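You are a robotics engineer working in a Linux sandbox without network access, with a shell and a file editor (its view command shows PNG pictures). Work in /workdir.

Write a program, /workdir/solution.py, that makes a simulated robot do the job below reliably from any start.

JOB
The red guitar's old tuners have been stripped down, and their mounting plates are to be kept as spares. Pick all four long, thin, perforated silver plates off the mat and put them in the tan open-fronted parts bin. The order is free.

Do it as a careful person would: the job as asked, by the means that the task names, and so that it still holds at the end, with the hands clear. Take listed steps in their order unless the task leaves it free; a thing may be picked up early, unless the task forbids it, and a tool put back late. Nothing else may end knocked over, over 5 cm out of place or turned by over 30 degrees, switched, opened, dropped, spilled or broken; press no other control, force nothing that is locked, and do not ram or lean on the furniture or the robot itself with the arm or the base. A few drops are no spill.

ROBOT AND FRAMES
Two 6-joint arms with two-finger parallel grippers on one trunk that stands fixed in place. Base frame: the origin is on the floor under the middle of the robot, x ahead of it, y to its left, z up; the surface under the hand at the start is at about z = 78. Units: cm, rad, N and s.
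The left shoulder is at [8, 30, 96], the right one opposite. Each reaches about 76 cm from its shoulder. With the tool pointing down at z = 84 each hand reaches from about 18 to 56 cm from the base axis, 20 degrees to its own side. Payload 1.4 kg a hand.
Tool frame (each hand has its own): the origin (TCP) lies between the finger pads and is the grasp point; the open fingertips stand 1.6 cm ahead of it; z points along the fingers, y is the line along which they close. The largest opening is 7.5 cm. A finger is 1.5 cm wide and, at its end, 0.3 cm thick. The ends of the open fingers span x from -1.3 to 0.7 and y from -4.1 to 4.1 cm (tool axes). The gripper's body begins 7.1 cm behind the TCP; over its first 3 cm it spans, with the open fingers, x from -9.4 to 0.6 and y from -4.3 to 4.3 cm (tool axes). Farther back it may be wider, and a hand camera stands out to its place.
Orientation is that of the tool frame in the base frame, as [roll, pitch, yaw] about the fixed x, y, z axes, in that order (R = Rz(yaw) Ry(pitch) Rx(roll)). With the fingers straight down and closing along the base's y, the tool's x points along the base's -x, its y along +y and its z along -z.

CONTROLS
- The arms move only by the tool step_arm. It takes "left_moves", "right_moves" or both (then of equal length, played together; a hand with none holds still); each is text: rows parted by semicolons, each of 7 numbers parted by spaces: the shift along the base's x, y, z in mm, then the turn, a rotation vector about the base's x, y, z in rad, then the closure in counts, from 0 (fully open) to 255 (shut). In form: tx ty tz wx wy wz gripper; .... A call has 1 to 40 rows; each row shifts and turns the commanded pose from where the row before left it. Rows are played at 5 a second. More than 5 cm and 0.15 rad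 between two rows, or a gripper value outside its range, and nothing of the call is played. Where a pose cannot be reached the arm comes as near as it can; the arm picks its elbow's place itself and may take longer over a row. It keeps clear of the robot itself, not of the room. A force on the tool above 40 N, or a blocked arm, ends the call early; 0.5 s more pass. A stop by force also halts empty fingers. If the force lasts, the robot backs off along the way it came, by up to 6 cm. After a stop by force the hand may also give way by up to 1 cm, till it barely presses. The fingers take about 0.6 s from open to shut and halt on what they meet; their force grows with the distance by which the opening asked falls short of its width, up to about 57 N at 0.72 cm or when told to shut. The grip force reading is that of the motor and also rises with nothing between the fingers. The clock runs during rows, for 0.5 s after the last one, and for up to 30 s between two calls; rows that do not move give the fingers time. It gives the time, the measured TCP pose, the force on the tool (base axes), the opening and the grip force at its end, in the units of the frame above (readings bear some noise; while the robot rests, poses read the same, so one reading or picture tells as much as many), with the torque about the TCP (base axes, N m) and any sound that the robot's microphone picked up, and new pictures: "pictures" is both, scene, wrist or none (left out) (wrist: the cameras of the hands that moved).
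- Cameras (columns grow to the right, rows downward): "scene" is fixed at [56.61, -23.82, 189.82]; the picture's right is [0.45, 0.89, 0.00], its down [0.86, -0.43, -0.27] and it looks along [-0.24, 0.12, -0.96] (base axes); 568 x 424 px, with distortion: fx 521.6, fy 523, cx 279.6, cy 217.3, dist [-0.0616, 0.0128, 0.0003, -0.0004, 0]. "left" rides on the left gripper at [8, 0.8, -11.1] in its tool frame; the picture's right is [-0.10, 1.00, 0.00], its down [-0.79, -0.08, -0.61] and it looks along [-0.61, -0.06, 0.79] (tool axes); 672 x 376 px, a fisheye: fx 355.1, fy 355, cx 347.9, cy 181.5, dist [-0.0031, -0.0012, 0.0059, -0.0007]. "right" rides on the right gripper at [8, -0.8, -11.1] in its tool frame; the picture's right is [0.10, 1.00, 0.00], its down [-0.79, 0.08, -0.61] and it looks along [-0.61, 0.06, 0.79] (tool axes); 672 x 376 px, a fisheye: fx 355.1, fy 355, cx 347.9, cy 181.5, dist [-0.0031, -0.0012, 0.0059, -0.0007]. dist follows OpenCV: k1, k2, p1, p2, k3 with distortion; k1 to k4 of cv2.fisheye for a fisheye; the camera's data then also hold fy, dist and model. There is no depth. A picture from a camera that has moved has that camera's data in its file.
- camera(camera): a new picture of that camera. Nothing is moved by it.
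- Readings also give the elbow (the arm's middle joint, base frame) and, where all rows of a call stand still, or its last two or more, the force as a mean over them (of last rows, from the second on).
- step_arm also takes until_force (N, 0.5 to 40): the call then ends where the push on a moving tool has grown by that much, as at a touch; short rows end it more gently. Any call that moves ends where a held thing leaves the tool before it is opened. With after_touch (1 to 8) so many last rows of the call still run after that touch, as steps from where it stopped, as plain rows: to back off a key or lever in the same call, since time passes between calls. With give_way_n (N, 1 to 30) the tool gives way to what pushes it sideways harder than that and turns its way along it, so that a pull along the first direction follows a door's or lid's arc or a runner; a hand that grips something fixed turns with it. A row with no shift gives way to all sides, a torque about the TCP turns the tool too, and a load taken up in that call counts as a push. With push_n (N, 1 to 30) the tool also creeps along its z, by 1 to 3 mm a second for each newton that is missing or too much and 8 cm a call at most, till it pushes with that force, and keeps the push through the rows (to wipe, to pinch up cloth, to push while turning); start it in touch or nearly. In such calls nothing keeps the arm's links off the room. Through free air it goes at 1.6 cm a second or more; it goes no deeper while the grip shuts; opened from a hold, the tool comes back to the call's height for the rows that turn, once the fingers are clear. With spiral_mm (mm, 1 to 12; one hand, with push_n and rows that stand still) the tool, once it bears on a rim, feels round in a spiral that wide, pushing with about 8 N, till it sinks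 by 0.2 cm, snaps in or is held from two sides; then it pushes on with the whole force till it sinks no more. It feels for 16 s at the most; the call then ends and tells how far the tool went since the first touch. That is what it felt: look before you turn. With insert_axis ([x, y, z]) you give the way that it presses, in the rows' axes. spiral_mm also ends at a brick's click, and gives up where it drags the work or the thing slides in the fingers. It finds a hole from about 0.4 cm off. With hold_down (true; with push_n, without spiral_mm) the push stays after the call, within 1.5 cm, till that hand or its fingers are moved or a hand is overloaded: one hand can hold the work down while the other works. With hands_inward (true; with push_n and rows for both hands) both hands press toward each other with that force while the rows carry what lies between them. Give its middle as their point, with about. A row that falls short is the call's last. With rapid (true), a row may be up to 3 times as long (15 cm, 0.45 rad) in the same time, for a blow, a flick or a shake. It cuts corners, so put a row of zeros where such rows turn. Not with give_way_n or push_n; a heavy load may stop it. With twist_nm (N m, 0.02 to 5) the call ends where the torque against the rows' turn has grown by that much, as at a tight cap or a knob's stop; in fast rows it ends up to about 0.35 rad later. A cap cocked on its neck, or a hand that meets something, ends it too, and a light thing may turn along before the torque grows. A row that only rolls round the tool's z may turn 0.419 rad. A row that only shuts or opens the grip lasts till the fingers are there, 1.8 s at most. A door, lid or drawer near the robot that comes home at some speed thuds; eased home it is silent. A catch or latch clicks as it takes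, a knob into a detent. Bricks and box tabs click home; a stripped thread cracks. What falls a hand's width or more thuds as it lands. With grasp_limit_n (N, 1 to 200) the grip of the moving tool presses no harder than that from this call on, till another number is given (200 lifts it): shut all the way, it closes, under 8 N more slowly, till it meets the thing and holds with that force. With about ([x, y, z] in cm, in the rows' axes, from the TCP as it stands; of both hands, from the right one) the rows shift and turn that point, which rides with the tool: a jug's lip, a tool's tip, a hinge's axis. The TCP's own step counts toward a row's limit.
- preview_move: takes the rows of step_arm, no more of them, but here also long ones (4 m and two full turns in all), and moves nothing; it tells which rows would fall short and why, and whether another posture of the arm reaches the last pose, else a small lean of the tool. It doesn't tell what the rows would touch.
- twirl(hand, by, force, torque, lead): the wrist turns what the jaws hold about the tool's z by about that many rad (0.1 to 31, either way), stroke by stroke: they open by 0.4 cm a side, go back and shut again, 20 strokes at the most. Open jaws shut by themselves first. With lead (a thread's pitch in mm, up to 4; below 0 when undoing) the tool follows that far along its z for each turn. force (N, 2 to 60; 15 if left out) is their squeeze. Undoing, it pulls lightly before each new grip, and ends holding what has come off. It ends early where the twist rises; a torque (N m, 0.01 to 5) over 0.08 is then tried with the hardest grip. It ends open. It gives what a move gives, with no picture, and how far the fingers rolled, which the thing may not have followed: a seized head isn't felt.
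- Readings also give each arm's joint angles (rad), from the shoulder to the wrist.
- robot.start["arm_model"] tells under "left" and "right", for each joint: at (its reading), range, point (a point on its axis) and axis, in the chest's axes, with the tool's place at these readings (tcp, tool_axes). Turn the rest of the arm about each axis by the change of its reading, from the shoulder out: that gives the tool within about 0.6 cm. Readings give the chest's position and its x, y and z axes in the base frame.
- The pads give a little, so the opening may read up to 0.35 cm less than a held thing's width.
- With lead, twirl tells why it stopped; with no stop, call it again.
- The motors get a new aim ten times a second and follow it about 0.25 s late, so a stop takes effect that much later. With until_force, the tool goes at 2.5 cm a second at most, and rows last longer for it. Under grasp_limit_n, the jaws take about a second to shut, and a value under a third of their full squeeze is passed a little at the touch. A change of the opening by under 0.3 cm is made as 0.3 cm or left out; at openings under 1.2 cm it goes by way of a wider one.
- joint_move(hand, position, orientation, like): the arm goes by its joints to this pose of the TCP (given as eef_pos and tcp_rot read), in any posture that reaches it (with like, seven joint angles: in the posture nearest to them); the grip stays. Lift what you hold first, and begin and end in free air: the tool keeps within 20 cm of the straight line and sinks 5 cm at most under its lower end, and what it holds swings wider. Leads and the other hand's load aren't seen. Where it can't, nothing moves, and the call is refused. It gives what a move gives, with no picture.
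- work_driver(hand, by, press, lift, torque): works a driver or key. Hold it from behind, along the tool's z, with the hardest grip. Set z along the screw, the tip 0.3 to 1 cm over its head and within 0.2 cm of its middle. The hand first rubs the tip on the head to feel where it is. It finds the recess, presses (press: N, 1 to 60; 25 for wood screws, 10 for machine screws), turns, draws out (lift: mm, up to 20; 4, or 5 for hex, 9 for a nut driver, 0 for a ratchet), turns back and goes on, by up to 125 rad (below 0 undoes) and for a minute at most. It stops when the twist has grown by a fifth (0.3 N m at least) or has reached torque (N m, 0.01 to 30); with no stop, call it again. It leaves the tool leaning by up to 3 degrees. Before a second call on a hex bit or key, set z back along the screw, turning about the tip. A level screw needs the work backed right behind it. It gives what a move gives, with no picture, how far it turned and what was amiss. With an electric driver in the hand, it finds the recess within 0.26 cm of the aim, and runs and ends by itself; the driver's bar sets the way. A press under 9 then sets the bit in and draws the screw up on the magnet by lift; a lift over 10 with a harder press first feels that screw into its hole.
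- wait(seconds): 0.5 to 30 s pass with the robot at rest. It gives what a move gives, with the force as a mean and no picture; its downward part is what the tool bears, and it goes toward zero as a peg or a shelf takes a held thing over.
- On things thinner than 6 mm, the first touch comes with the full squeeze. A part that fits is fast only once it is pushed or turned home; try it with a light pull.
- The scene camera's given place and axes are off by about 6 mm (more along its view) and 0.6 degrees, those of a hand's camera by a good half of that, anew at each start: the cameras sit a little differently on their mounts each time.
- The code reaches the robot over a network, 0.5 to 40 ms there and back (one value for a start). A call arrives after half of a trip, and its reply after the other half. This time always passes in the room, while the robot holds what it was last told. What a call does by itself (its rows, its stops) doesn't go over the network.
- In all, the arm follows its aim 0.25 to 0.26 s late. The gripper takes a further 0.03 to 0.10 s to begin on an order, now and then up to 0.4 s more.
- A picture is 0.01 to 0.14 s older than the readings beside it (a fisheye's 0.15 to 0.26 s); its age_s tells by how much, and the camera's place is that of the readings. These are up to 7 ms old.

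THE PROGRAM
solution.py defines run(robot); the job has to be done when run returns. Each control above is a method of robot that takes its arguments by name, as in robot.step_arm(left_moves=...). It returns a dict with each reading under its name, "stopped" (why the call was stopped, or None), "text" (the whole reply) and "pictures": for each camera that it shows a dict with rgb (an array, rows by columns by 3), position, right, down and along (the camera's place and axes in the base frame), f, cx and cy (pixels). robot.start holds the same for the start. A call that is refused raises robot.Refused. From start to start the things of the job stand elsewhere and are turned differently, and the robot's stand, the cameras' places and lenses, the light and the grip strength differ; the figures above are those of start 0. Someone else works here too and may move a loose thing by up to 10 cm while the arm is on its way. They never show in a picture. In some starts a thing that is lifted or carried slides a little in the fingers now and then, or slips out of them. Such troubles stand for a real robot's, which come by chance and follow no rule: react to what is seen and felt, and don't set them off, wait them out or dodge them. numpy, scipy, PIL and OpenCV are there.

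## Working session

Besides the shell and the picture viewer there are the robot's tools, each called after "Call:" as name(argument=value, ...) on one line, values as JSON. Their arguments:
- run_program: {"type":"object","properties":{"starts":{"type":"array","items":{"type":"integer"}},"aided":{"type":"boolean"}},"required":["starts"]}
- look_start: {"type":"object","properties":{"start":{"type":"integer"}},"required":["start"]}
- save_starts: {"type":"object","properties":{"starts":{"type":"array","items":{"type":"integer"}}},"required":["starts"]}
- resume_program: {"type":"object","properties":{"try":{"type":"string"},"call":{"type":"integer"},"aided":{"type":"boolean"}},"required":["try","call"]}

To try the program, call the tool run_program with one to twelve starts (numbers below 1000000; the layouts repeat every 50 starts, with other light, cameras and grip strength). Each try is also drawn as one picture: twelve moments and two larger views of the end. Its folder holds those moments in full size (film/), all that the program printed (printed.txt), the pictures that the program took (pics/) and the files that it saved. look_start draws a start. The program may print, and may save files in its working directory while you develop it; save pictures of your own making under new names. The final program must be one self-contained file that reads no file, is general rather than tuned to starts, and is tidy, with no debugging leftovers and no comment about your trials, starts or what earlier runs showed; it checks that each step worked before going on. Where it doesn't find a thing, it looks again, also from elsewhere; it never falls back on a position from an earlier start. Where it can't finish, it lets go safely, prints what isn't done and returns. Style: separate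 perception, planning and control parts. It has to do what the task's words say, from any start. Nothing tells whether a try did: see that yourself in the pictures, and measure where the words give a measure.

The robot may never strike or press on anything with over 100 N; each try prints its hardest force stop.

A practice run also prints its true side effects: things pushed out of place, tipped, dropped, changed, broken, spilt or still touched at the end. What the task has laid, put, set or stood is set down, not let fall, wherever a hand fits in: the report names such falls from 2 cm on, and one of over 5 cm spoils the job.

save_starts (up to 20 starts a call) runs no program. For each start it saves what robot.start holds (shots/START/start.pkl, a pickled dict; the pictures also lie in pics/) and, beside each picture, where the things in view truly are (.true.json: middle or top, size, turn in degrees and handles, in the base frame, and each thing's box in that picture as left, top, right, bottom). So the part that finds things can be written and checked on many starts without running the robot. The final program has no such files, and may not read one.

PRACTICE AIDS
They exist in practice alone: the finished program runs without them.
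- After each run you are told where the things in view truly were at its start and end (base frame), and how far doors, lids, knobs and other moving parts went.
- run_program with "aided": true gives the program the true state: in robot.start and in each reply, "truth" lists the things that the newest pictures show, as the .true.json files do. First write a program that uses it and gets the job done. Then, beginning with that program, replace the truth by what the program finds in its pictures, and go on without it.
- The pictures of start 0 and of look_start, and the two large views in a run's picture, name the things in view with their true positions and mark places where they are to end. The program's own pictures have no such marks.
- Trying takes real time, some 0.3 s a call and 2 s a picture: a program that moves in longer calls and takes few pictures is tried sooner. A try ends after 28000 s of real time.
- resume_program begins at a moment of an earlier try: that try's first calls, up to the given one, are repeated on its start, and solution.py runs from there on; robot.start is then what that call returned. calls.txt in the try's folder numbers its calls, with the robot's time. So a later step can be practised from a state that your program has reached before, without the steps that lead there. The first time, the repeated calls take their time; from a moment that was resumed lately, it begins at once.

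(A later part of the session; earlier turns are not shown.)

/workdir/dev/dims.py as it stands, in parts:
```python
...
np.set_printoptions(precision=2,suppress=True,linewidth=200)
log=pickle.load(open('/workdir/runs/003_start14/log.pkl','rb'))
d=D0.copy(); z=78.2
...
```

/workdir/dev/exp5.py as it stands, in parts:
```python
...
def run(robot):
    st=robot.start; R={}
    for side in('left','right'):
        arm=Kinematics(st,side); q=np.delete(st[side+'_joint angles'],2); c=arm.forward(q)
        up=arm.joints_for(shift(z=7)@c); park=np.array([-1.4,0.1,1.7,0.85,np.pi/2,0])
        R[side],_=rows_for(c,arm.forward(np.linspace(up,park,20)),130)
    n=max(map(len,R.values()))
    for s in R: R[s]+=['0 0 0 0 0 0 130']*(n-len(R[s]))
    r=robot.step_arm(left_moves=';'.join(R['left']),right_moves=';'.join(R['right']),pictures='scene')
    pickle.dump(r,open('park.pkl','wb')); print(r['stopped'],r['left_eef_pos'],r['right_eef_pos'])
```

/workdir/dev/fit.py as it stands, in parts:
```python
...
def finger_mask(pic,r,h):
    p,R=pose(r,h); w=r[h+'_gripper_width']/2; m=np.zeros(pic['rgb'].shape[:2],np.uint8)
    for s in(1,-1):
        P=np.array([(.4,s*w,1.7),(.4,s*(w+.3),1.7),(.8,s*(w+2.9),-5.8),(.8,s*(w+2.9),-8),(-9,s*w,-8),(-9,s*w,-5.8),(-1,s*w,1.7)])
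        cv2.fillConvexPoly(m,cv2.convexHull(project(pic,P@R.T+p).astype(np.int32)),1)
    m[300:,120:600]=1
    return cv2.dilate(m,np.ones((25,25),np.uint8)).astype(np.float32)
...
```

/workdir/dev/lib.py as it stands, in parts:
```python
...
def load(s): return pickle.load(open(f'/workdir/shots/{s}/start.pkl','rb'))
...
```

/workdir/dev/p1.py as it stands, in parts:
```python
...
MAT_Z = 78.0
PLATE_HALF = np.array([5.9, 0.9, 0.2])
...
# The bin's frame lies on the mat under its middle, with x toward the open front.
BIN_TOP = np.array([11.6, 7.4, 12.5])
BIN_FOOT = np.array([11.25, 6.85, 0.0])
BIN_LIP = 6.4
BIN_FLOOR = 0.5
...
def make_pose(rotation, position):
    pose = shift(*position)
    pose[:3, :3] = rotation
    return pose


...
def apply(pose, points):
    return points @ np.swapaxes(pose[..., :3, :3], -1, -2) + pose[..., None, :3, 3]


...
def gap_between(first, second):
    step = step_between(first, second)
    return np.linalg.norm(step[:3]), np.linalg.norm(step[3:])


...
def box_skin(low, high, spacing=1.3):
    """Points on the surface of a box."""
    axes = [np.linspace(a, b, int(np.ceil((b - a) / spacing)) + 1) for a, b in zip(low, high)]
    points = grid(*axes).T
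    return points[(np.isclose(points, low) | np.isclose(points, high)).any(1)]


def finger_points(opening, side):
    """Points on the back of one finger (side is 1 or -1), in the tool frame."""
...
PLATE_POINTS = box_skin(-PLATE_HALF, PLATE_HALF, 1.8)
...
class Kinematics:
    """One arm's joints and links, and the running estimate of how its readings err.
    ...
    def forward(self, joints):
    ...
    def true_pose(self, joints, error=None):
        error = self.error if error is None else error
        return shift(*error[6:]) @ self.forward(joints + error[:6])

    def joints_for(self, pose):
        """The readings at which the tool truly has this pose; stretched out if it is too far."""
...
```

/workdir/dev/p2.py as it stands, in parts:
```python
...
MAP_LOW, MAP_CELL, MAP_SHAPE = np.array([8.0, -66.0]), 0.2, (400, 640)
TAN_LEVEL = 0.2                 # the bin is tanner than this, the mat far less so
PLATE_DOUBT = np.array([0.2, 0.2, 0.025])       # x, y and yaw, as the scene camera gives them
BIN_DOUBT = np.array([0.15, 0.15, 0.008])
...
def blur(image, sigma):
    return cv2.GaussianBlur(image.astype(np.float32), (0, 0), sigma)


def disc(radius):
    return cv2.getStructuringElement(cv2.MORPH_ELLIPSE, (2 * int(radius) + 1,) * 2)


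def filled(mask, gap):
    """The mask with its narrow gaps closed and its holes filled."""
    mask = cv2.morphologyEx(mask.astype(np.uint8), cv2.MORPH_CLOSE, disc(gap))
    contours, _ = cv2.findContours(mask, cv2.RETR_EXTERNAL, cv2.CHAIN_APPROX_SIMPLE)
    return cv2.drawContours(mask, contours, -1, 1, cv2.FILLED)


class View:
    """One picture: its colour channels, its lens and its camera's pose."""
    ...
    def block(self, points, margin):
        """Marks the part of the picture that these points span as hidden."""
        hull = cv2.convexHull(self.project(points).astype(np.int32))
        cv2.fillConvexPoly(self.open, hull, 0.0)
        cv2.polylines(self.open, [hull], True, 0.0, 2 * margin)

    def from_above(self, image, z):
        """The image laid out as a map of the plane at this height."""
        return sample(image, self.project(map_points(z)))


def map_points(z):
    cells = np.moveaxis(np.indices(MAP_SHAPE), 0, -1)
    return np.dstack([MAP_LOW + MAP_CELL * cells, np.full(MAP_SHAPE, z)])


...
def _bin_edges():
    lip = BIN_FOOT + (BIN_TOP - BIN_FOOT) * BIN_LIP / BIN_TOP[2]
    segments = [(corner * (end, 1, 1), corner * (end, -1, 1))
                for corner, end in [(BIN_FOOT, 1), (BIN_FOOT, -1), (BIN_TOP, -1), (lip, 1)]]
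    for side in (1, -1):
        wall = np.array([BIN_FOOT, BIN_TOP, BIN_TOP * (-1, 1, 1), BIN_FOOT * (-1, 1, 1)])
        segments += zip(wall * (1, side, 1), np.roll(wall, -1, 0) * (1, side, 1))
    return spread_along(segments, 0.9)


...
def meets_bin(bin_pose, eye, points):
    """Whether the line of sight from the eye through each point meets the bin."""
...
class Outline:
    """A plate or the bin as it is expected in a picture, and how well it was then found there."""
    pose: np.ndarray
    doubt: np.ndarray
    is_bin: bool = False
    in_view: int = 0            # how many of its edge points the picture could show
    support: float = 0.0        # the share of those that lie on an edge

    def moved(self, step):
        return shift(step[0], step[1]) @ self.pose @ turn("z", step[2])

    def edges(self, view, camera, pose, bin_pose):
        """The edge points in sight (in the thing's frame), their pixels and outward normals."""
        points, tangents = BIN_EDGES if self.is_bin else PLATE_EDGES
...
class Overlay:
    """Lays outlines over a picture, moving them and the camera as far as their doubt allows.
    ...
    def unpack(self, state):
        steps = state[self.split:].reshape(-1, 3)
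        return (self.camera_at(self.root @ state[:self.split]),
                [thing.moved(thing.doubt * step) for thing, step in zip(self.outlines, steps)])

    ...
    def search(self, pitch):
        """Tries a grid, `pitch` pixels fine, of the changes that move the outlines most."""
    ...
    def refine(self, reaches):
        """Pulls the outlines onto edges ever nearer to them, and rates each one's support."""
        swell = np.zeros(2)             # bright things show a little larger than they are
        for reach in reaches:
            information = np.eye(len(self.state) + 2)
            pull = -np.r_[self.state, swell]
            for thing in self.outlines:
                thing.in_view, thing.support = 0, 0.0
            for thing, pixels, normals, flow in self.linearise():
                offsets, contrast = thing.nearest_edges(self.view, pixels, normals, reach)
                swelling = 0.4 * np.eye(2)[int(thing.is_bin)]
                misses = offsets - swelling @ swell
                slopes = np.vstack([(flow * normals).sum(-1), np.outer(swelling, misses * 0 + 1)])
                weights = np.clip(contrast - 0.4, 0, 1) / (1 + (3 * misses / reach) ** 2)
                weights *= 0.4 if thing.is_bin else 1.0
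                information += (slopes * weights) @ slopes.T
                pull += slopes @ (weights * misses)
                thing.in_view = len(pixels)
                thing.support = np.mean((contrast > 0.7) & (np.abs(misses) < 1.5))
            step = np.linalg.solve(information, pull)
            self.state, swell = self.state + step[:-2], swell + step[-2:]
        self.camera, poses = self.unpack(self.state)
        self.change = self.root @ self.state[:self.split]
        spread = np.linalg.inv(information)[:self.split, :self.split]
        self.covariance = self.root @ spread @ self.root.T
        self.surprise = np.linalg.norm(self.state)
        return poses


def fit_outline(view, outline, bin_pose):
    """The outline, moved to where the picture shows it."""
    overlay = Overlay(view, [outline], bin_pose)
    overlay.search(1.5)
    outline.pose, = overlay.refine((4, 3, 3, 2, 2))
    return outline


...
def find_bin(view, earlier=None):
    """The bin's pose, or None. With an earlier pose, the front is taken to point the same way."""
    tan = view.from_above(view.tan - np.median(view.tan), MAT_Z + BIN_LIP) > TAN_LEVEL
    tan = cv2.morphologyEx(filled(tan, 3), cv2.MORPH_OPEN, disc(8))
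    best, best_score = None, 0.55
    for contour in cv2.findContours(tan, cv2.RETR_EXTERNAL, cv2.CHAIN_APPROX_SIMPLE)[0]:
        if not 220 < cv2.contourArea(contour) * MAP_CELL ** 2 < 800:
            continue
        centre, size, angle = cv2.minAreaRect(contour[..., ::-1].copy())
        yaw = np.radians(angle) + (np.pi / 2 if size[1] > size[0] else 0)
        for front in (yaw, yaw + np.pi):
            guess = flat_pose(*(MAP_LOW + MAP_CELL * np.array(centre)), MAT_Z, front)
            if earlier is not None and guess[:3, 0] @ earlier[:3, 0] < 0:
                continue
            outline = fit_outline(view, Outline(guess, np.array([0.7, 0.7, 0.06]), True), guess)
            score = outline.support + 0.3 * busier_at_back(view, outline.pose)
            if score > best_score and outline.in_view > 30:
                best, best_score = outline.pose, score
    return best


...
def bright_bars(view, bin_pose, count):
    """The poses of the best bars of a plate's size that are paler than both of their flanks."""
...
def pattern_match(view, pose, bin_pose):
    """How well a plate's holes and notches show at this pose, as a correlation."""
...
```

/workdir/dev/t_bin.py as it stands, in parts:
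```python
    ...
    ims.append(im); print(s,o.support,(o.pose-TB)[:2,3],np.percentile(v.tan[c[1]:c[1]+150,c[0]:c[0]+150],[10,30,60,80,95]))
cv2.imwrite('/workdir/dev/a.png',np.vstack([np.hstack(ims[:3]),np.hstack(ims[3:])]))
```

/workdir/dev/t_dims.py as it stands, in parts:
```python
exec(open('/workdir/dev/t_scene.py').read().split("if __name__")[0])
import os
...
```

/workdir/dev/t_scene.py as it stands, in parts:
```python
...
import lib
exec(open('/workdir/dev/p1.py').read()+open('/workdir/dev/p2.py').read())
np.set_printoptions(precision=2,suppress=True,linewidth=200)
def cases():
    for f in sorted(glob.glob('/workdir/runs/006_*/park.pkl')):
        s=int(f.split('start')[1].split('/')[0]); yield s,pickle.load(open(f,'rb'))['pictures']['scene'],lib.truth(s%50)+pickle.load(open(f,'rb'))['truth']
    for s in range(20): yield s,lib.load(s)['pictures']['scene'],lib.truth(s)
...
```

```bash
cd /workdir; python3 - <<'EOF'
s=open('dev/p1.py').read()
s=s.replace("BIN_TOP = np.array([11.6, 7.4, 12.5])","BIN_TOP = np.array([11.72, 7.47, 12.5])").replace("BIN_FOOT = np.array([11.25, 6.85, 0.0])","BIN_FOOT = np.array([11.5, 7.12, 0.0])").replace("BIN_LIP = 6.4","BIN_LIP = 6.5")
open('dev/p1.py','w').write(s)
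s=open('dev/p2.py').read()
s=s.replace("""                for corner, end in [(BIN_FOOT, 1), (BIN_FOOT, -1), (BIN_TOP, -1), (lip, 1)]]
""","""                for corner, end in [(BIN_FOOT, -1), (BIN_TOP, -1), (lip, 1)]]
""").replace("""    lip = BIN_FOOT + (BIN_TOP""","""    \"\"\"The bin's edges, but for the foot of its front, where a label breaks the colour.\"\"\"
    lip = BIN_FOOT + (BIN_TOP""")
s=s.replace("PLATE_DOUBT = np.array([0.2, 0.2, 0.025])","PLATE_DOUBT = np.array([0.3, 0.3, 0.015])")
s+='''

def find_plates(view, bin_pose):
    """The poses of the plates that lie on the mat."""
    rated = []
    for guess in bright_bars(view, bin_pose, 12):
        outline = fit_outline(view, Outline(guess, np.array([0.35, 0.35, 0.04])), bin_pose)
        match = pattern_match(view, outline.pose, bin_pose)
        if match > 0.5 and match + outline.support > 1.4:
            rated.append((match + outline.support, outline.pose))
    plates = []
    for _, pose in sorted(rated, key=lambda entry: -entry[0]):
        if not any(plates_overlap(pose, other) for other in plates):
            plates.append(pose)
    return plates


def plates_overlap(first, second):
    x, y = np.abs(np.linalg.inv(first) @ second)[:2, 3]
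    return x < 2 * PLATE_HALF[0] - 2.0 and y < PLATE_HALF[1] and abs(first[:, 0] @ second[:, 0]) > 0.98


def map_clutter(view, bin_pose, plates):
    """Two maps: the distance from anything that isn't bare mat, and from bulky things."""
    points = map_points(MAT_Z)
    known = meets_bin(bin_pose, view.camera[:3, 3], points)
    for plate in plates:
        known |= (np.abs(apply(np.linalg.inv(plate), points)) < PLATE_HALF + 0.4).all(-1)
    known = cv2.dilate(known.astype(np.uint8), disc(4)) > 0
    light, green, tan = (view.from_above(image, MAT_Z)
                         for image in (np.log(view.grey), view.green, view.tan))
    from_bin = np.linalg.norm(points - bin_pose[:3, 3], axis=-1)
    around = (from_bin < 25) & (points[..., 0] > bin_pose[0, 3] - 10) & ~known
    for image in (light, green, tan):
        image -= np.median(image[around])
        image[known] = 0.0
    detail = np.abs(blur(light, 1.0) - blur(light, 5.0)) > 0.13
    things = detail | (light > 0.65) | (np.abs(tan) > 0.22)
    bare = (blur(green, 4.0) > -0.04) & (view.from_above(view.open, MAT_Z) > 0.9) & ~things
    bulky = cv2.morphologyEx(filled(things, 4), cv2.MORPH_OPEN, disc(13))
    return [MAP_CELL * cv2.distanceTransform(mask.astype(np.uint8), cv2.DIST_L2, 5)
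            for mask in (bare & (bulky == 0), bulky == 0)]
'''
open('dev/p2.py','w').write(s)
EOF
python3 dev/t_dims.py | head -10; cat > dev/t_map.py <<'EOF'
exec(open('/workdir/dev/t_scene.py').read().split("if __name__")[0])
ims=[]
for s,pic,T in list(cases())[int(sys.argv[1]):][:12]:
    v=View(pic); B=find_bin(v); P=find_plates(v,B); bare,bulk=map_clutter(v,B,P)
    im=np.dstack([v.from_above(pic['rgb'][:,:,k].astype(np.float32),78) for k in (2,1,0)]).astype(np.uint8).copy()
    im[bare==0]=im[bare==0]*.6+[100,0,0]; im[bulk==0]=im[bulk==0]*.6+[0,0,100]
    cv2.putText(im,'%d %d'%(s,len(P)),(5,30),0,1,(0,255,255),2); ims.append(cv2.resize(im,None,fx=.85,fy=.85,interpolation=cv2.INTER_AREA))
cv2.imwrite('/workdir/dev/a.png',np.vstack([np.hstack(ims[i:i+3]) for i in (0,3,6,9)]))
EOF
python3 dev/t_map.py 0
```

```text
50 [ 0.05 -0.08] -0.1 [ 0.19 -0.1  -0.77] | 51 [ 0.13 -0.02] -0.1 [ 0.02 -0.12 -1.2 ] | 52 [ 0.03 -0.02] 0.4 [ 0.17  0.14 -0.97]
53 [-0.02 -0.05] -0.1 [ 0.08  0.43 -0.07] | 54 [ 0.11 -0.04] 0.2 [ 0.26 -0.49  0.13] | 55 [ 0.15 -0.05] -0.0 [-0.08  0.08 -0.38]
57 [ 0.14 -0.03] 0.0 [-0.01  0.2  -0.7 ] | 58 [0.06 0.  ] 0.3 [ 0.19 -0.06 -1.09] | 59 [ 0.06 -0.12] -0.1 [ 0.24  0.22 -0.87]
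60 [0.08 0.03] -0.2 [ 0.33 -0.18 -2.06] | 0 [ 0.03 -0.07] 0.0 [ 0.22 -0.17  0.35] | 1 [0.11 0.04] -0.4 [-0.   -0.09  0.61]
2 [ 0.04 -0.01] 0.5 [ 0.09 -0.23 -0.69] | 3 [0.03 0.04] -0.1 [ 0.25  0.04 -1.  ] | 4 [0.08 0.02] 0.2 [ 0.01 -0.28  0.43]
5 [-0.01  0.05] -0.1 [-0.02  0.05 -0.07] | 6 [ 0.07 -0.03] -0.2 [-0.03  0.15  0.46] | 7 [ 0.13 -0.03] -0.2 [-0.04  0.21  0.22]
8 [ 0.07 -0.11] -0.1 [-0.11  0.39  0.03] | 9 [ 0.01 -0.05] -0.4 [ 0.56 -0.48  0.4 ] | 10 [0.06 0.02] -0.2 [-0.27 -0.12 -0.71]
11 [ 0.09 -0.05] 0.1 [-0.17 -0.17 -0.32] | 12 [0.12 0.03] -0.6 [-0.15 -0.06  0.16] | 13 [0.1  0.04] -0.0 [ 0.23 -0.09 -2.34]
14 [0.09 0.05] -0.0 [ 0.07  0.23 -0.97] | 15 [-0.08 -0.04] -0.0 [ 0.03 -0.37 -0.44] | 16 [-0.03 -0.02] 0.3 [-0.07 -0.09  0.12]
17 [ 0.09 -0.02] 0.1 [ 0.06 -0.03  0.62] | 18 [ 0.06 -0.02] -0.0 [-0.22 -0.15  0.78] | 19 [ 0.15 -0.03] -0.0 [-0.33 -0.38  1.29]Traceback (most recent call last):
  File "/workdir/dev/t_dims.py", line 19, in <module>
    print(k,np.array([a for a,b in sorted(m,key=lambda t:t[1])]),np.round([min(b for a,b in m),max(b for a,b in m)],2))
                                                                           ~~~^^^^^^^^^^^^^^^^
ValueError: min() iterable argument is empty
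```

View /workdir/dev/a.png

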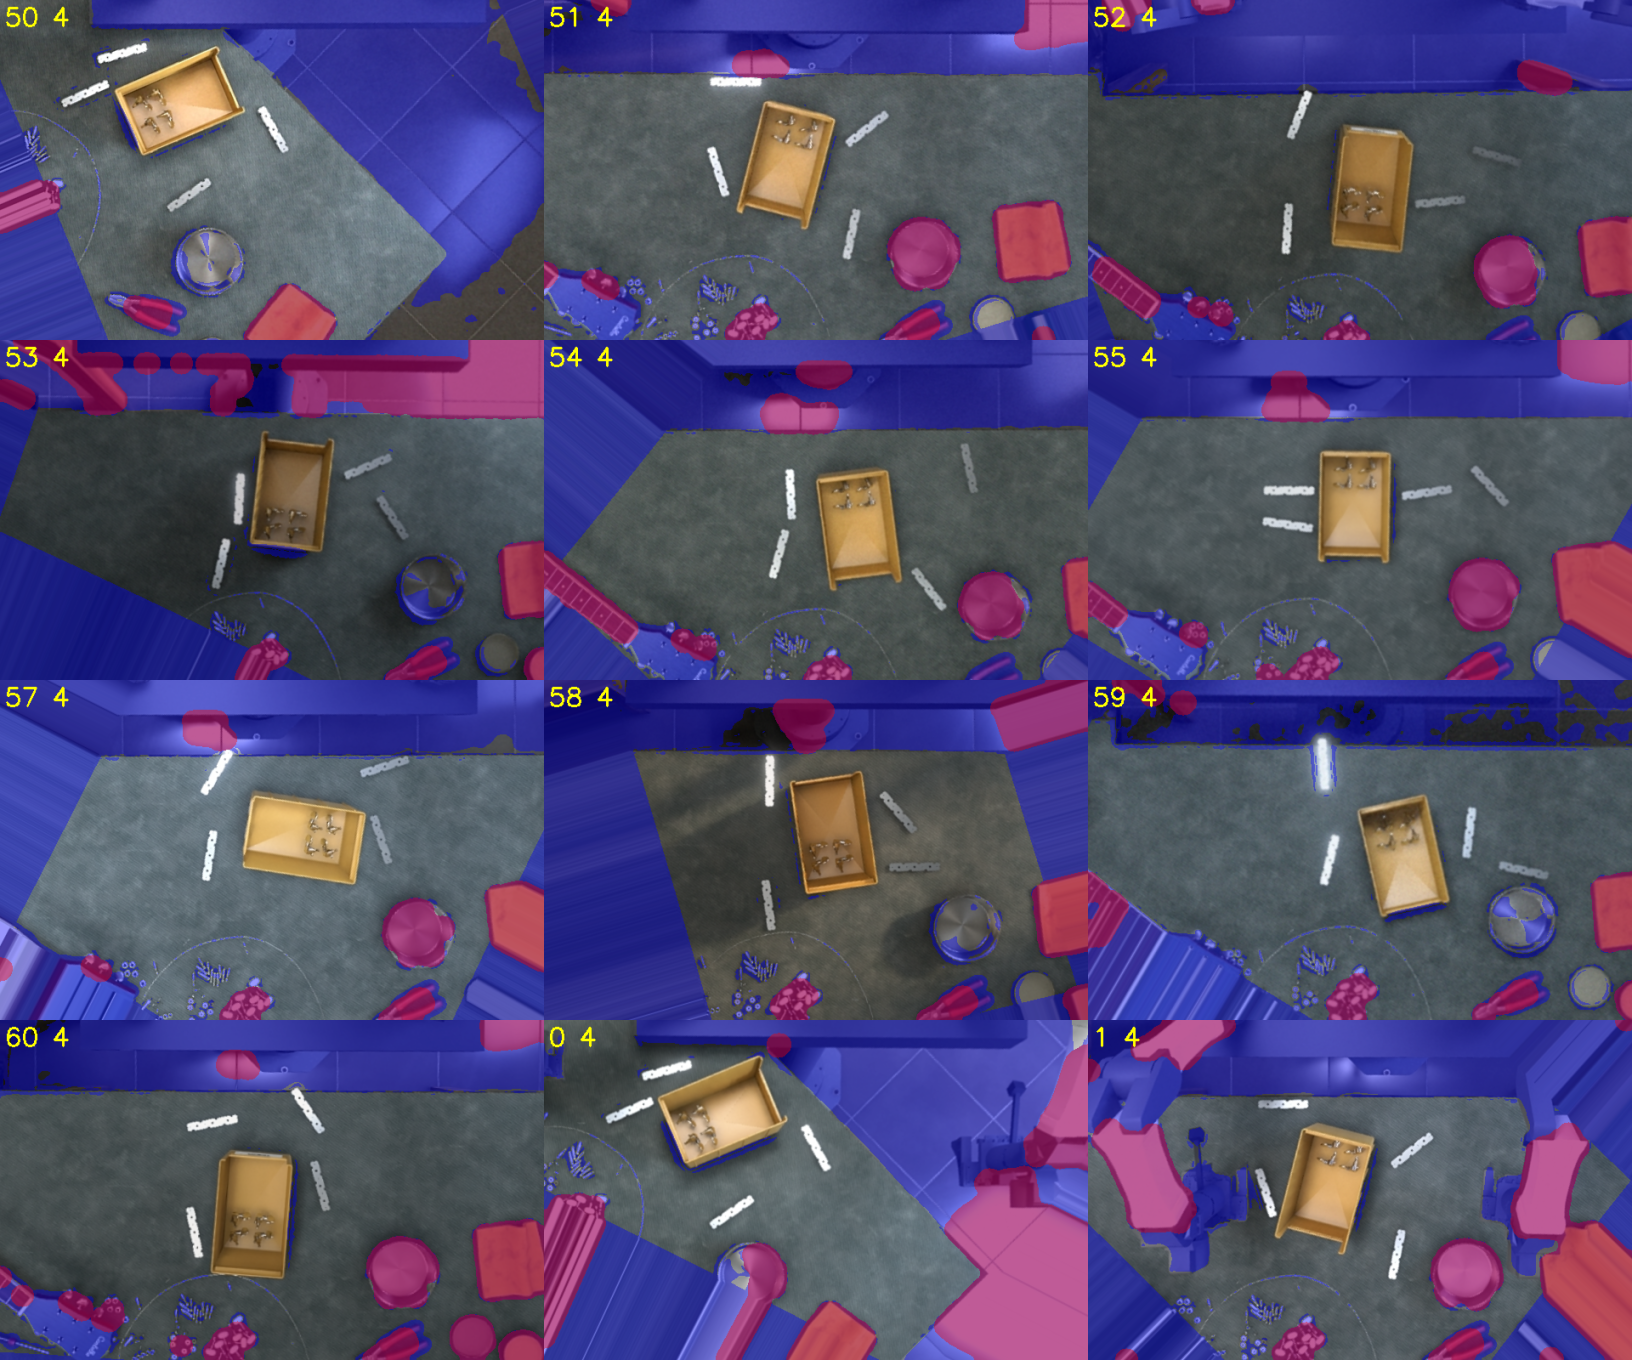

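```bash
cd /workdir; python3 - <<'EOF'
s=open('dev/p2.py').read()
i=s.index("    things = detail |")
s=s[:i]+'''    bare = (blur(green, 4.0) > -0.04) & (light < 0.65) & (np.abs(tan) < 0.22) & ~detail
    bare &= view.from_above(view.open, MAT_Z) > 0.9
    _, labels = cv2.connectedComponents(cv2.erode(bare.astype(np.uint8), disc(5)))
    mat = labels == 1 + np.argmax(np.bincount(labels[around], minlength=2)[1:])
    hull = cv2.convexHull(cv2.findNonZero(mat.astype(np.uint8)))
    table = cv2.fillConvexPoly(np.zeros(MAP_SHAPE, np.uint8), hull, 1)
    bulky = cv2.morphologyEx(filled(~bare & (table > 0), 9), cv2.MORPH_OPEN, disc(13)) > 0
    return [MAP_CELL * cv2.distanceTransform(mask.astype(np.uint8), cv2.DIST_L2, 5)
            for mask in (bare & ~bulky & (cv2.dilate(table, disc(5)) > 0), ~bulky)]
'''
open('dev/p2.py','w').write(s)
EOF
python3 dev/t_map.py 0
```

```text
(no output)
```

View /workdir/dev/a.png

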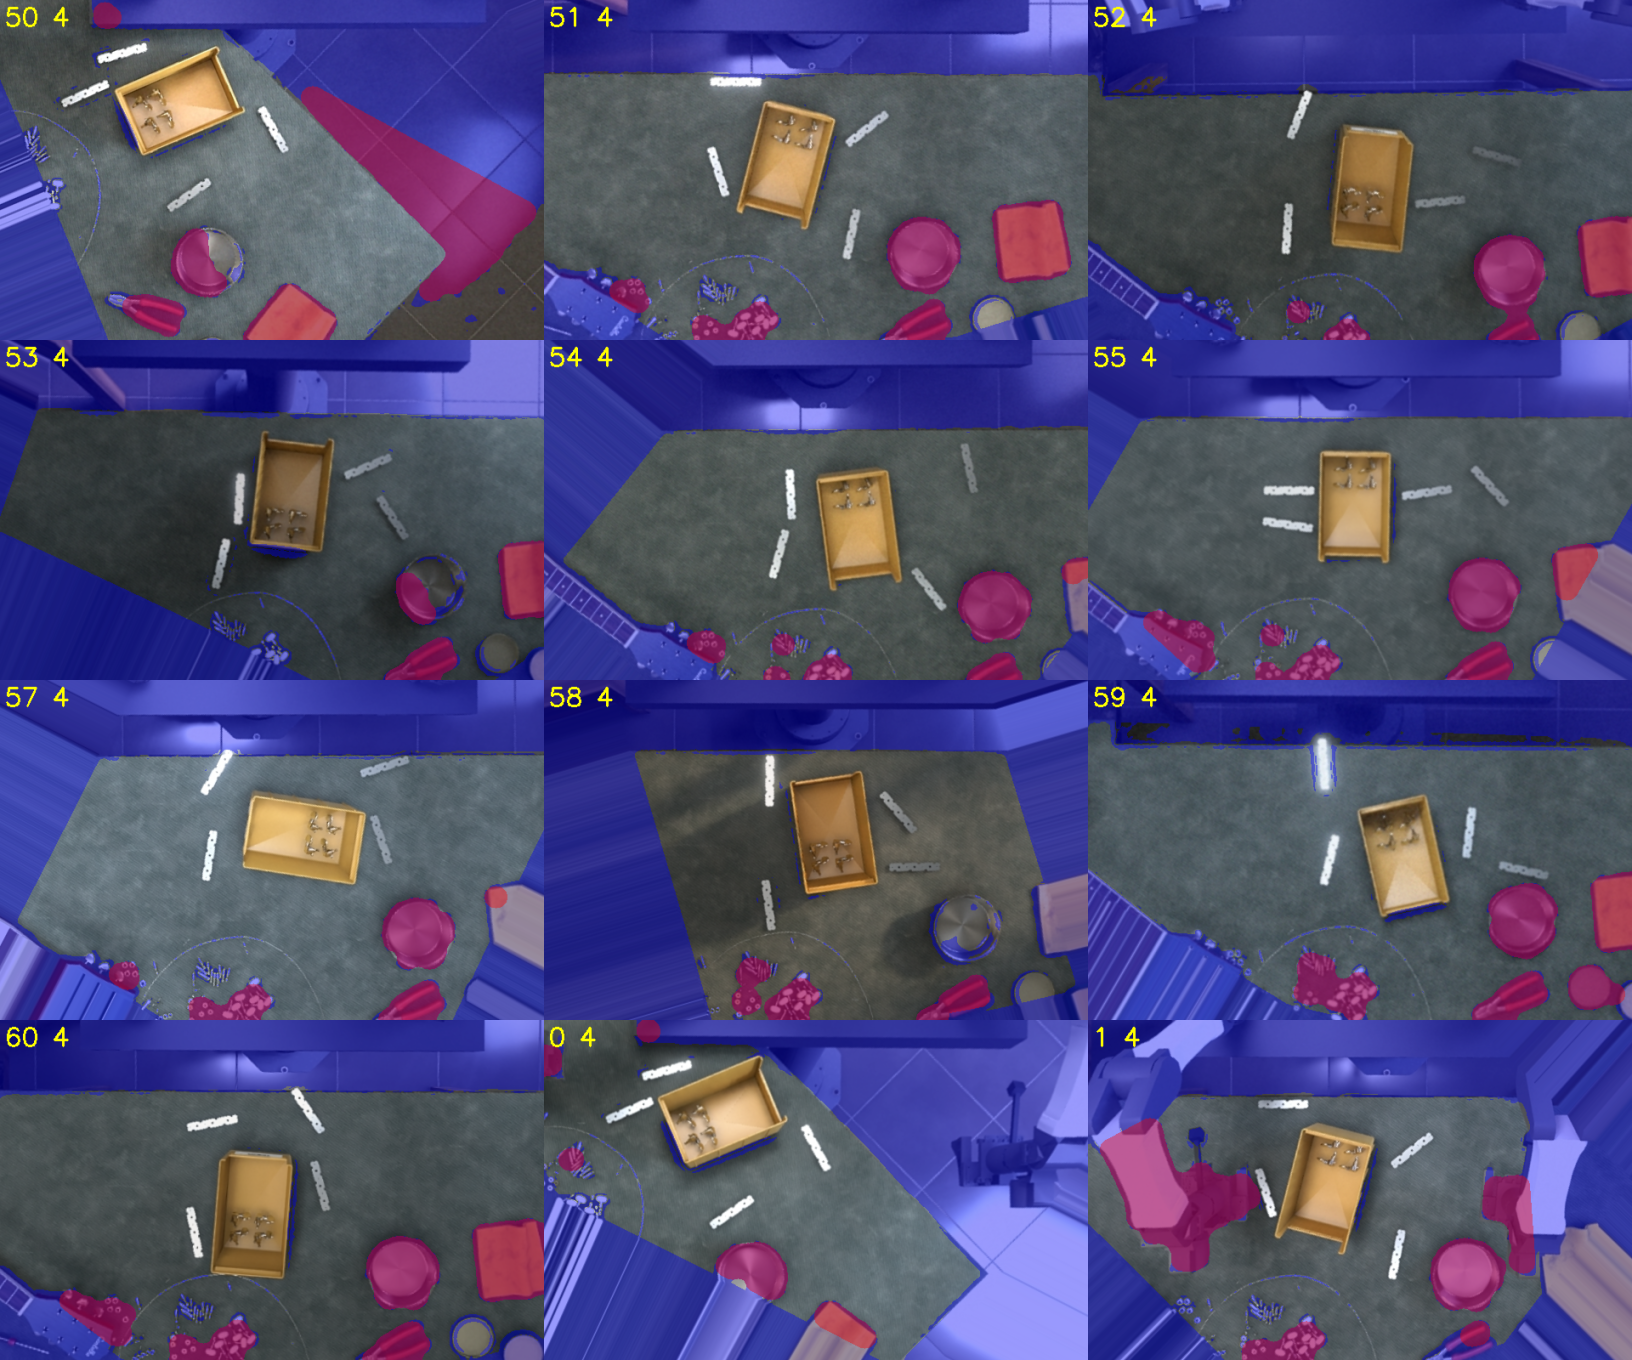

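```bash
cd /workdir; python3 - <<'EOF'
s=open('dev/p2.py').read()
i=s.index("    bulky = cv2.morphologyEx(filled(~bare")
s=s[:i]+'''    bulky = np.zeros(MAP_SHAPE, np.uint8)
    for contour in contours_of(filled(~bare & (table > 0), 6)):
        hull = cv2.convexHull(contour)
        area, hull_area = (cv2.contourArea(shape) * MAP_CELL ** 2 for shape in (contour, hull))
        if area > max(15, 0.2 * hull_area) and hull_area < 450:
            cv2.fillConvexPoly(bulky, hull, 1)
    bare &= (bulky == 0) & (cv2.dilate(table, disc(5)) > 0)
    return [MAP_CELL * cv2.distanceTransform(mask.astype(np.uint8), cv2.DIST_L2, 5)
            for mask in (bare, bulky == 0)]


@dataclass
class Bench:
    """What is known of the bench. Places are those that the scene camera gives."""
    bin: np.ndarray
    plates: list
    bare_room: np.ndarray       # a map of the distance from anything that isn't bare mat
    bulky_room: np.ndarray      # a map of the distance from bulky things
    view: View
    layings: dict = field(default_factory=dict)     # kept for the planner


def survey(view, earlier=None):
    """The bench as a scene picture shows it, or None if it doesn't show the bin."""
    bin_pose = find_bin(view, earlier and earlier.bin)
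    if bin_pose is None:
        return None
    plates = find_plates(view, bin_pose)
    return Bench(bin_pose, plates, *map_clutter(view, bin_pose, plates), view)


def bin_has_moved(bench, view):
    """Whether a later scene picture, in which an arm may hide things, has the bin elsewhere."""
    before, now = (seen.from_above(seen.tan - np.median(seen.tan), MAT_Z + BIN_LIP)
                   for seen in (bench.view, view))
    near = np.linalg.norm(map_points(MAT_Z) - bench.bin[:3, 3], axis=-1) < 28
    fresh = (now > TAN_LEVEL + 0.08) & (cv2.dilate(filled(before > TAN_LEVEL, 3), disc(2)) == 0)
    return (fresh & near).sum() * MAP_CELL ** 2 > 4.0


# ---- Where a hand truly is --------------------------------------------------

def hand_view(picture, tool, opening, load=None):
    """A hand camera's picture, less the hand and its load. `tool` is the pose as read."""
    view = View(picture)
    for side in (1, -1):
        view.block(apply(tool, finger_points(opening, side)), 12)
    view.block(apply(tool, box_skin((-9.4, -4.3, -8.0), (0.8, 4.3, -6.0))), 12)
    if load is not None:
        view.block(apply(tool @ load, PLATE_POINTS), 12)
    return view


def locate_hand(view, arm, joints, bench):
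    """Fits the bin and the plates to a hand's picture, with the arm's error left free."""
    mount = np.linalg.inv(arm.forward(joints)) @ view.camera
    outlines = [Outline(bench.bin, BIN_DOUBT, True)]
    outlines += [Outline(plate, PLATE_DOUBT) for plate in bench.plates]
    overlay = Overlay(view, outlines, bench.bin,
                      lambda change: arm.true_pose(joints, arm.error + change) @ mount,
                      arm.covariance)
    overlay.search(4.0)
    overlay.refine((10, 8, 6, 5, 4, 3, 3, 2))
    return overlay
'''
s=s.replace('''    contours, _ = cv2.findContours(mask, cv2.RETR_EXTERNAL, cv2.CHAIN_APPROX_SIMPLE)
    return cv2.drawContours(mask, contours, -1, 1, cv2.FILLED)
''','''    return cv2.drawContours(mask, contours_of(mask), -1, 1, cv2.FILLED)
''').replace('''def filled(mask, gap):''','''def contours_of(mask):
    return cv2.findContours(mask, cv2.RETR_EXTERNAL, cv2.CHAIN_APPROX_SIMPLE)[0]


def filled(mask, gap):''').replace("for contour in cv2.findContours(tan, cv2.RETR_EXTERNAL, cv2.CHAIN_APPROX_SIMPLE)[0]:","for contour in contours_of(tan):")
s=s.replace('''        self.camera, poses = self.unpack(self.state)
''','''        self.camera, poses = self.unpack(self.state)
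        for thing, pose in zip(self.outlines, poses):
            thing.found = pose
''').replace('''        self.surprise = np.linalg.norm(self.state)
        return poses
''','''        self.surprise = np.linalg.norm(self.state)
''').replace('''    outline.pose, = overlay.refine((4, 3, 3, 2, 2))
''','''    overlay.refine((4, 3, 3, 2, 2))
''').replace('''    in_view: int = 0 ''','''    found: np.ndarray = None    # its pose after the fit
    in_view: int = 0 ''').replace("outline.pose","outline.found").replace('"""The outline, moved to where the picture shows it."""','"""The outline, fitted to a picture whose camera is taken as given."""')
open('dev/p2.py','w').write(s)
EOF
cat > dev/t_look.py <<'EOF'
exec(open('/workdir/dev/t_scene.py').read().split("if __name__")[0])
log=pickle.load(open('/workdir/runs/003_start14/log.pkl','rb')); st=lib.load(14)
bench=survey(View(log[0][1]['pictures']['scene'])); print(len(bench.plates))
arms={h:Kinematics(st,h) for h in('left','right')}
def draw(v,ov):
    im=v.lens['rgb'][:,:,::-1].copy(); im[v.open<.5]//=2
    for t in ov.outlines:
        for u in t.edges(v,ov.camera,t.found,ov.bin_pose)[1]: cv2.circle(im,tuple(int(round(x)) for x in u),1,(0,0,255),-1)
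    return im
ims=[]
for h,r,cmd in log[1:]:
    q=np.delete(r[h+'_joint angles'],2); arm=arms[h]; v=hand_view(r['pictures'][h],arm.forward(q),r[h+'_gripper_width'])
    fresh=Kinematics(st,h); t0=time.time(); o1=locate_hand(v,fresh,q,bench); t1=time.time()-t0
    arm.covariance=arm.covariance+np.diag(arm.ERROR_DRIFT**2); o2=locate_hand(v,arm,q,bench); before=arm.true_pose(q)
    arm.error=arm.error+o2.change; arm.covariance=o2.covariance
    g=lambda a,b:'%.2f %.1f'%(gap_between(a,b)[0],np.degrees(gap_between(a,b)[1]))
    print(h[0],'innov',g(before,arm.true_pose(q)),'fresh',g(fresh.true_pose(q,o1.change),arm.true_pose(q)),'surp %.1f %.1f'%(o1.surprise,o2.surprise),*['%d:%.2f'%(t.in_view,t.support) for t in o2.outlines if t.in_view],'%.1fs'%t1)
    ims.append(draw(v,o2))
for a in arms.values(): print(a.error)
cv2.imwrite('/workdir/dev/a.png',np.vstack([np.hstack([ims[j] for j in js]) for js in ((0,3),(8,12),(16,22))]))
EOF
python3 dev/t_look.py
```

```text
4
l innov 1.17 5.2 fresh 0.01 0.0 surp 2.8 2.8 86:0.99 92:1.00 42:0.38 0.1s
l innov 0.24 0.5 fresh 0.38 1.2 surp 1.9 1.4 79:0.84 28:1.00 0.1s
l innov 0.20 0.6 fresh 0.42 1.1 surp 2.0 1.3 69:0.94 67:0.78 0.1s
l innov 0.21 0.5 fresh 0.22 0.5 surp 2.6 1.3 84:0.83 38:0.68 0.1s
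l innov 0.44 0.4 fresh 0.30 0.5 surp 2.0 2.2 62:0.98 60:1.00 0.1s
l innov 0.35 0.6 fresh 0.34 0.6 surp 1.7 1.4 46:0.98 21:1.00 0.1s
l innov 0.27 0.2 fresh 0.14 0.2 surp 2.6 2.0 48:0.96 85:1.00 39:1.00 63:0.49 98:1.00 0.2s
l innov 0.32 1.0 fresh 0.13 0.2 surp 2.7 1.9 81:0.94 65:1.00 24:1.00 83:1.00 0.2s
l innov 0.16 0.4 fresh 0.10 0.2 surp 3.0 1.7 57:0.91 98:1.00 58:1.00 85:0.91 0.3s
l innov 0.07 0.4 fresh 0.19 0.9 surp 3.2 1.2 26:0.88 71:1.00 69:0.99 0.2s
l innov 0.08 0.6 fresh 0.16 0.5 surp 3.3 1.9 37:0.92 74:0.80 0.1s
l innov 0.26 0.6 fresh 0.29 1.7 surp 2.3 1.2 19:0.68 96:0.91 55:1.00 0.2s
l innov 0.26 1.0 fresh 0.16 0.2 surp 3.5 2.2 67:0.93 98:1.00 98:1.00 0.1s
r innov 0.72 3.1 fresh 0.01 0.0 surp 1.9 1.9 59:0.95 98:0.97 94:1.00 0.1s
r innov 0.22 0.6 fresh 0.05 0.1 surp 2.1 1.8 70:0.94 26:0.38 98:0.93 0.1s
r innov 0.09 0.8 fresh 0.31 0.6 surp 1.5 1.1 83:0.86 0.1s
r innov 0.42 0.9 fresh 0.76 2.9 surp 2.8 2.5 67:0.79 88:0.11 0.1s
r innov 0.26 0.8 fresh 0.54 2.7 surp 2.7 1.6 43:0.91 51:0.37 0.1s
r innov 0.27 2.2 fresh 0.57 2.7 surp 4.8 5.2 46:0.96 65:0.97 95:0.95 98:0.47 0.2s
r innov 0.19 1.1 fresh 1.22 3.0 surp 4.2 3.7 42:0.88 40:0.97 98:0.97 67:0.12 33:1.00 0.2s
r innov 0.72 1.1 fresh 2.03 5.6 surp 3.2 4.2 67:0.84 90:1.00 64:0.25 13:1.00 0.2s
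r innov 0.24 0.6 fresh 0.45 1.3 surp 2.5 2.9 56:0.75 98:0.98 36:1.00 0.2s
r innov 0.38 1.0 fresh 0.42 2.3 surp 2.5 3.0 11:0.55 95:1.00 35:0.94 0.1s
r innov 0.91 1.5 fresh 0.40 0.8 surp 2.4 4.3 31:0.77 79:0.96 83:1.00 0.2s
r innov 0.28 1.0 fresh 0.44 2.4 surp 1.9 2.0 16:0.81 92:0.95 3:0.67 0.2s
r innov 0.26 0.9 fresh 0.61 1.0 surp 2.5 2.5 46:0.93 98:1.00 49:1.00 0.1s
[-0.02  0.01 -0.   -0.1  -0.04  0.02 -2.53 -0.07  0.01]
[ 0.01  0.01  0.   -0.03  0.03 -0.06 -0.42  0.08  0.13]
```

View /workdir/dev/a.png

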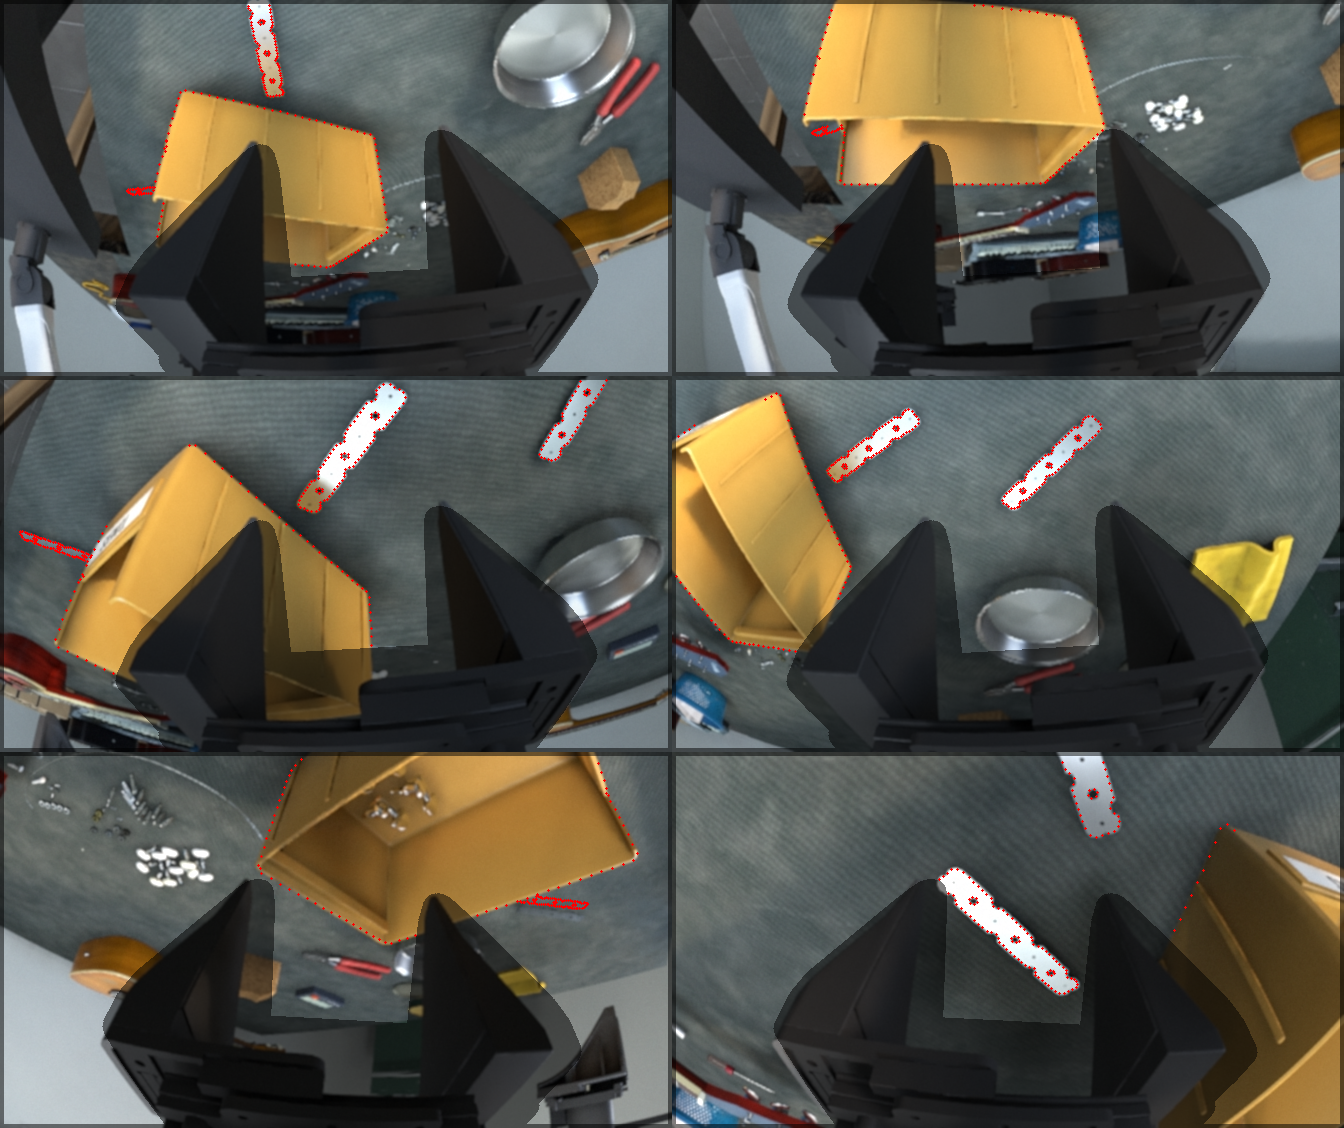

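```bash
cd /workdir
python3 - <<'EOF'
import sys,pickle; sys.path.insert(0,'/workdir/dev')
import lib
exec(open('/workdir/dev/p1.py').read())
np.set_printoptions(precision=1,suppress=True,linewidth=200)
log=pickle.load(open('/workdir/runs/003_start14/log.pkl','rb')); st=lib.load(14); prev={}
for h,r,cmd in log[1:]:
    k=Kinematics(st,h); q=np.delete(r[h+'_joint angles'],2); qc=k.joints_for(make_pose(cmd[1],cmd[0]))
    if h in prev: print(h[0],1000*(qc-q),np.sign(qc-prev[h]).astype(int))
    prev[h]=qc
log=pickle.load(open('/workdir/runs/004_start14/log.pkl','rb'))
print(log[0][1]['text'])
EOF
cat runs/004_start14/printed.txt | cut -c1-170 | head -12
```

```text
l [-3.7 15.3 -5.6  1.4 -8.4 -6.4] [-1  1  1 -1 -1 -1]
l [ -3.4  12.9 -11.4   3.9 -13.6 -13.2] [-1  1  1  1 -1 -1]
l [ -0.8  18.2 -22.1  16.    2.9   2.5] [ 1 -1 -1  1  1  1]
l [  1.7  15.6 -20.4  13.   10.3   0.2] [ 1  1 -1  1  1  1]
l [  1.2  12.6 -17.9  10.6   5.5   4. ] [ 1  1 -1  1  1  1]
l [ -1.3 -12.1  -3.5   6.   -6.4   3.5] [ 1 -1  1 -1 -1  1]
l [ 0.3 -9.9 -1.3  0.6 -5.2 -2.5] [-1 -1  1 -1 -1 -1]
l [-1.7 10.8  8.2 -9.7 -5.2 -4.5] [ 0  1  1 -1  0  0]
l [-3.7 10.9 -7.  -0.3 -2.2  3.3] [-1  1 -1  1  1  1]
l [ 2.2 -7.  -0.3 -0.1 -3.2 -8.6] [ 1 -1  1 -1  0 -1]
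l [ 0.1 -7.7  3.  -5.7 -0.2  7.3] [-1 -1  1 -1  0  1]
l [  1.   -2.9 -19.6  11.1  -2.2  -2. ] [-1 -1 -1  1  0 -1]
r [ -1.8  15.5 -15.4   5.2  -7.6  -7.5] [-1  1  1 -1 -1 -1]
r [  4.1  -4.5 -17.   10.    4.1   4.5] [ 1 -1 -1 -1  1  1]
r [  2.9   8.4 -10.    2.1   6.1   6.5] [ 1  1 -1 -1  1  1]
r [  2.5  13.  -12.2   6.6   2.    3.8] [ 1  1 -1  1  1  1]
r [ 2.3 -9.5  2.8  3.  -6.6 -0.3] [ 1 -1  1  1 -1  1]
r [ -1.2 -10.4   6.   -7.6  -2.1  -5.4] [ 1 -1  1 -1 -1 -1]
r [ -0.3  11.5 -11.5   2.3  -6.4  -5.6] [-1 -1  1 -1 -1 -1]
r [-0.3 13.6  2.9 -1.2 -6.4 -5.6] [ 0  1  1 -1  0  0]
r [ -4.   13.3 -12.7   4.    1.8   3. ] [-1  1 -1  1  1  1]
r [  3.2 -11.6   6.8  -7.6  -2.2  -7.6] [ 1 -1  1 -1  0 -1]
r [ 0.8 -9.2  2.2 -5.4  1.8 13. ] [-1 -1  1 -1  0  1]
r [  2.   -9.9 -12.6   6.1  -0.2   2. ] [-1 -1 -1  1  0 -1]
t: 5.6
left_eef_pos: [41.8, 28.45, 79.66]
left_tcp_rot: [3.14, 0.016, 2.381]
left_ft_force: [1.5, 0.1, 6.8]
left_mean force: [1.81, 0.13, 6.65]
left_ft_torque: [-0.21, 0.14, 0.04]
left_gripper_width: 5.0
left_finger_force: 0.0
left_joint angles: [0.113, 0.632, 0.0, 1.744, 0.75, 1.562, -0.648]
left_elbow: [23.51, 27.99, 117.28]
right_eef_pos: [39.74, -29.91, 88.43]
right_tcp_rot: [-3.136, 0.002, -3.131]
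right_ft_force: [1.2, 0.4, 0.2]
right_mean force: [-0.11, -0.3, -0.13]
right_ft_torque: [0.02, -0.02, 0.05]
right_gripper_width: 7.51
right_finger_force: 0.1
right_joint angles: [0.007, 0.468, 0.0, 1.628, 1.044, 1.576, -0.005]
right_elbow: [19.89, -29.89, 119.6]
left joints allow a turn about the tool's z of: [1.396, -2.793]
chest position: [-0.0, 0.0, 96.0]
chest axes: [[1.0, 0.0, 0.0001], [0.0, 1.0, 0.0001], [-0.0001, -0.0001, 1.0]]
(0, 0, 1.0, 0, 200) touch [ 0.32 -0.06  0.06] [1.5, 0.1, 6.8] shut [-0.08 -0.33  0.08] w 1.73 1.73 49.7 z 82.6 tilt 1 []
(0, 20, 1.0, 0, 200) touch [ 0.29 -0.04 -0.27] [-0.5, 0.4, 4.9] shut [ 0.14 -0.31 -0.36] w 1.73 1.73 50.1 z 82.9 tilt 1 []
(0, 35, 1.0, 0, 200) touch [ 0.24  0.03 -0.48] [-0.4, -1.3, 2.7] shut [ 0.25 -0.01 -0.48] w 1.73 1.73 50.6 z 83.1 tilt 2 []
(6, 10, 1.0, 0, 200) touch [ 0.25 -0.05  0.13] [-1.4, 1.0, 6.6] shut [ 0.24 -0.17 -0.06] w 1.67 1.67 50.2 z 82.7 tilt 7 []
(-6, 10, 1.0, 0, 200) touch [0.25 0.02 0.11] [-0.1, -0.8, 4.7] shut [ 0.64  0.13 -0.06] w 1.7 1.7 49.9 z 82.7 tilt 2 []
(12, 10, 1.0, 0, 200) touch [ 0.2  -0.07  0.37] [-0.9, 0.7, 8.1] shut [ 0.35 -0.28  0.22] w 0.0 0.0 38.6 z 78.2 tilt 0 []
(-12, 10, 1.0, 0, 200) touch [0.25 0.02 0.45] [0.0, 0.6, 5.9] shut [0.83 0.11 0.31] w 0.0 0.0 37.6 z 78.2 tilt 0 []
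(18, 10, 1.0, 0, 200) touch [ 0.23 -0.08  0.65] [-1.8, -0.3, 10.9] shut [-0.22 -0.37  0.18] w 1.73 0.0 36.1 z 78.2 tilt 0 ['stopped in row 1 (left hand): the force on the
(-18, 10, 1.0, 0, 200) touch [ 0.22 -0.26  0.86] [-0.1, -0.6, 3.3] shut [ 0.26 -0.25  0.7 ] w 0.0 0.0 34.3 z 78.2 tilt 0 []
(0, 10, 0.3, 0, 200) touch [ 0.22 -0.34  1.34] [0.0, 0.4, 2.5] shut [ 0.13 -0.33  1.2 ] w 0.0 0.0 34.9 z 78.2 tilt 0 []
(0, 10, 2.0, 0, 200) touch [ 0.27 -0.34 -0.18] [-1.2, -0.1, 3.0] shut [ 0.26 -0.39 -0.19] w 1.73 1.73 49.6 z 83.9 tilt 2 []
(0, 10, 1.0, 4.2, 200) touch [ 0.2  -0.35  0.77] [-0.5, 0.7, 1.9] shut [ 0.21 -0.34  0.64] w 0.0 0.0 38.4 z 78.2 tilt 0 []
```

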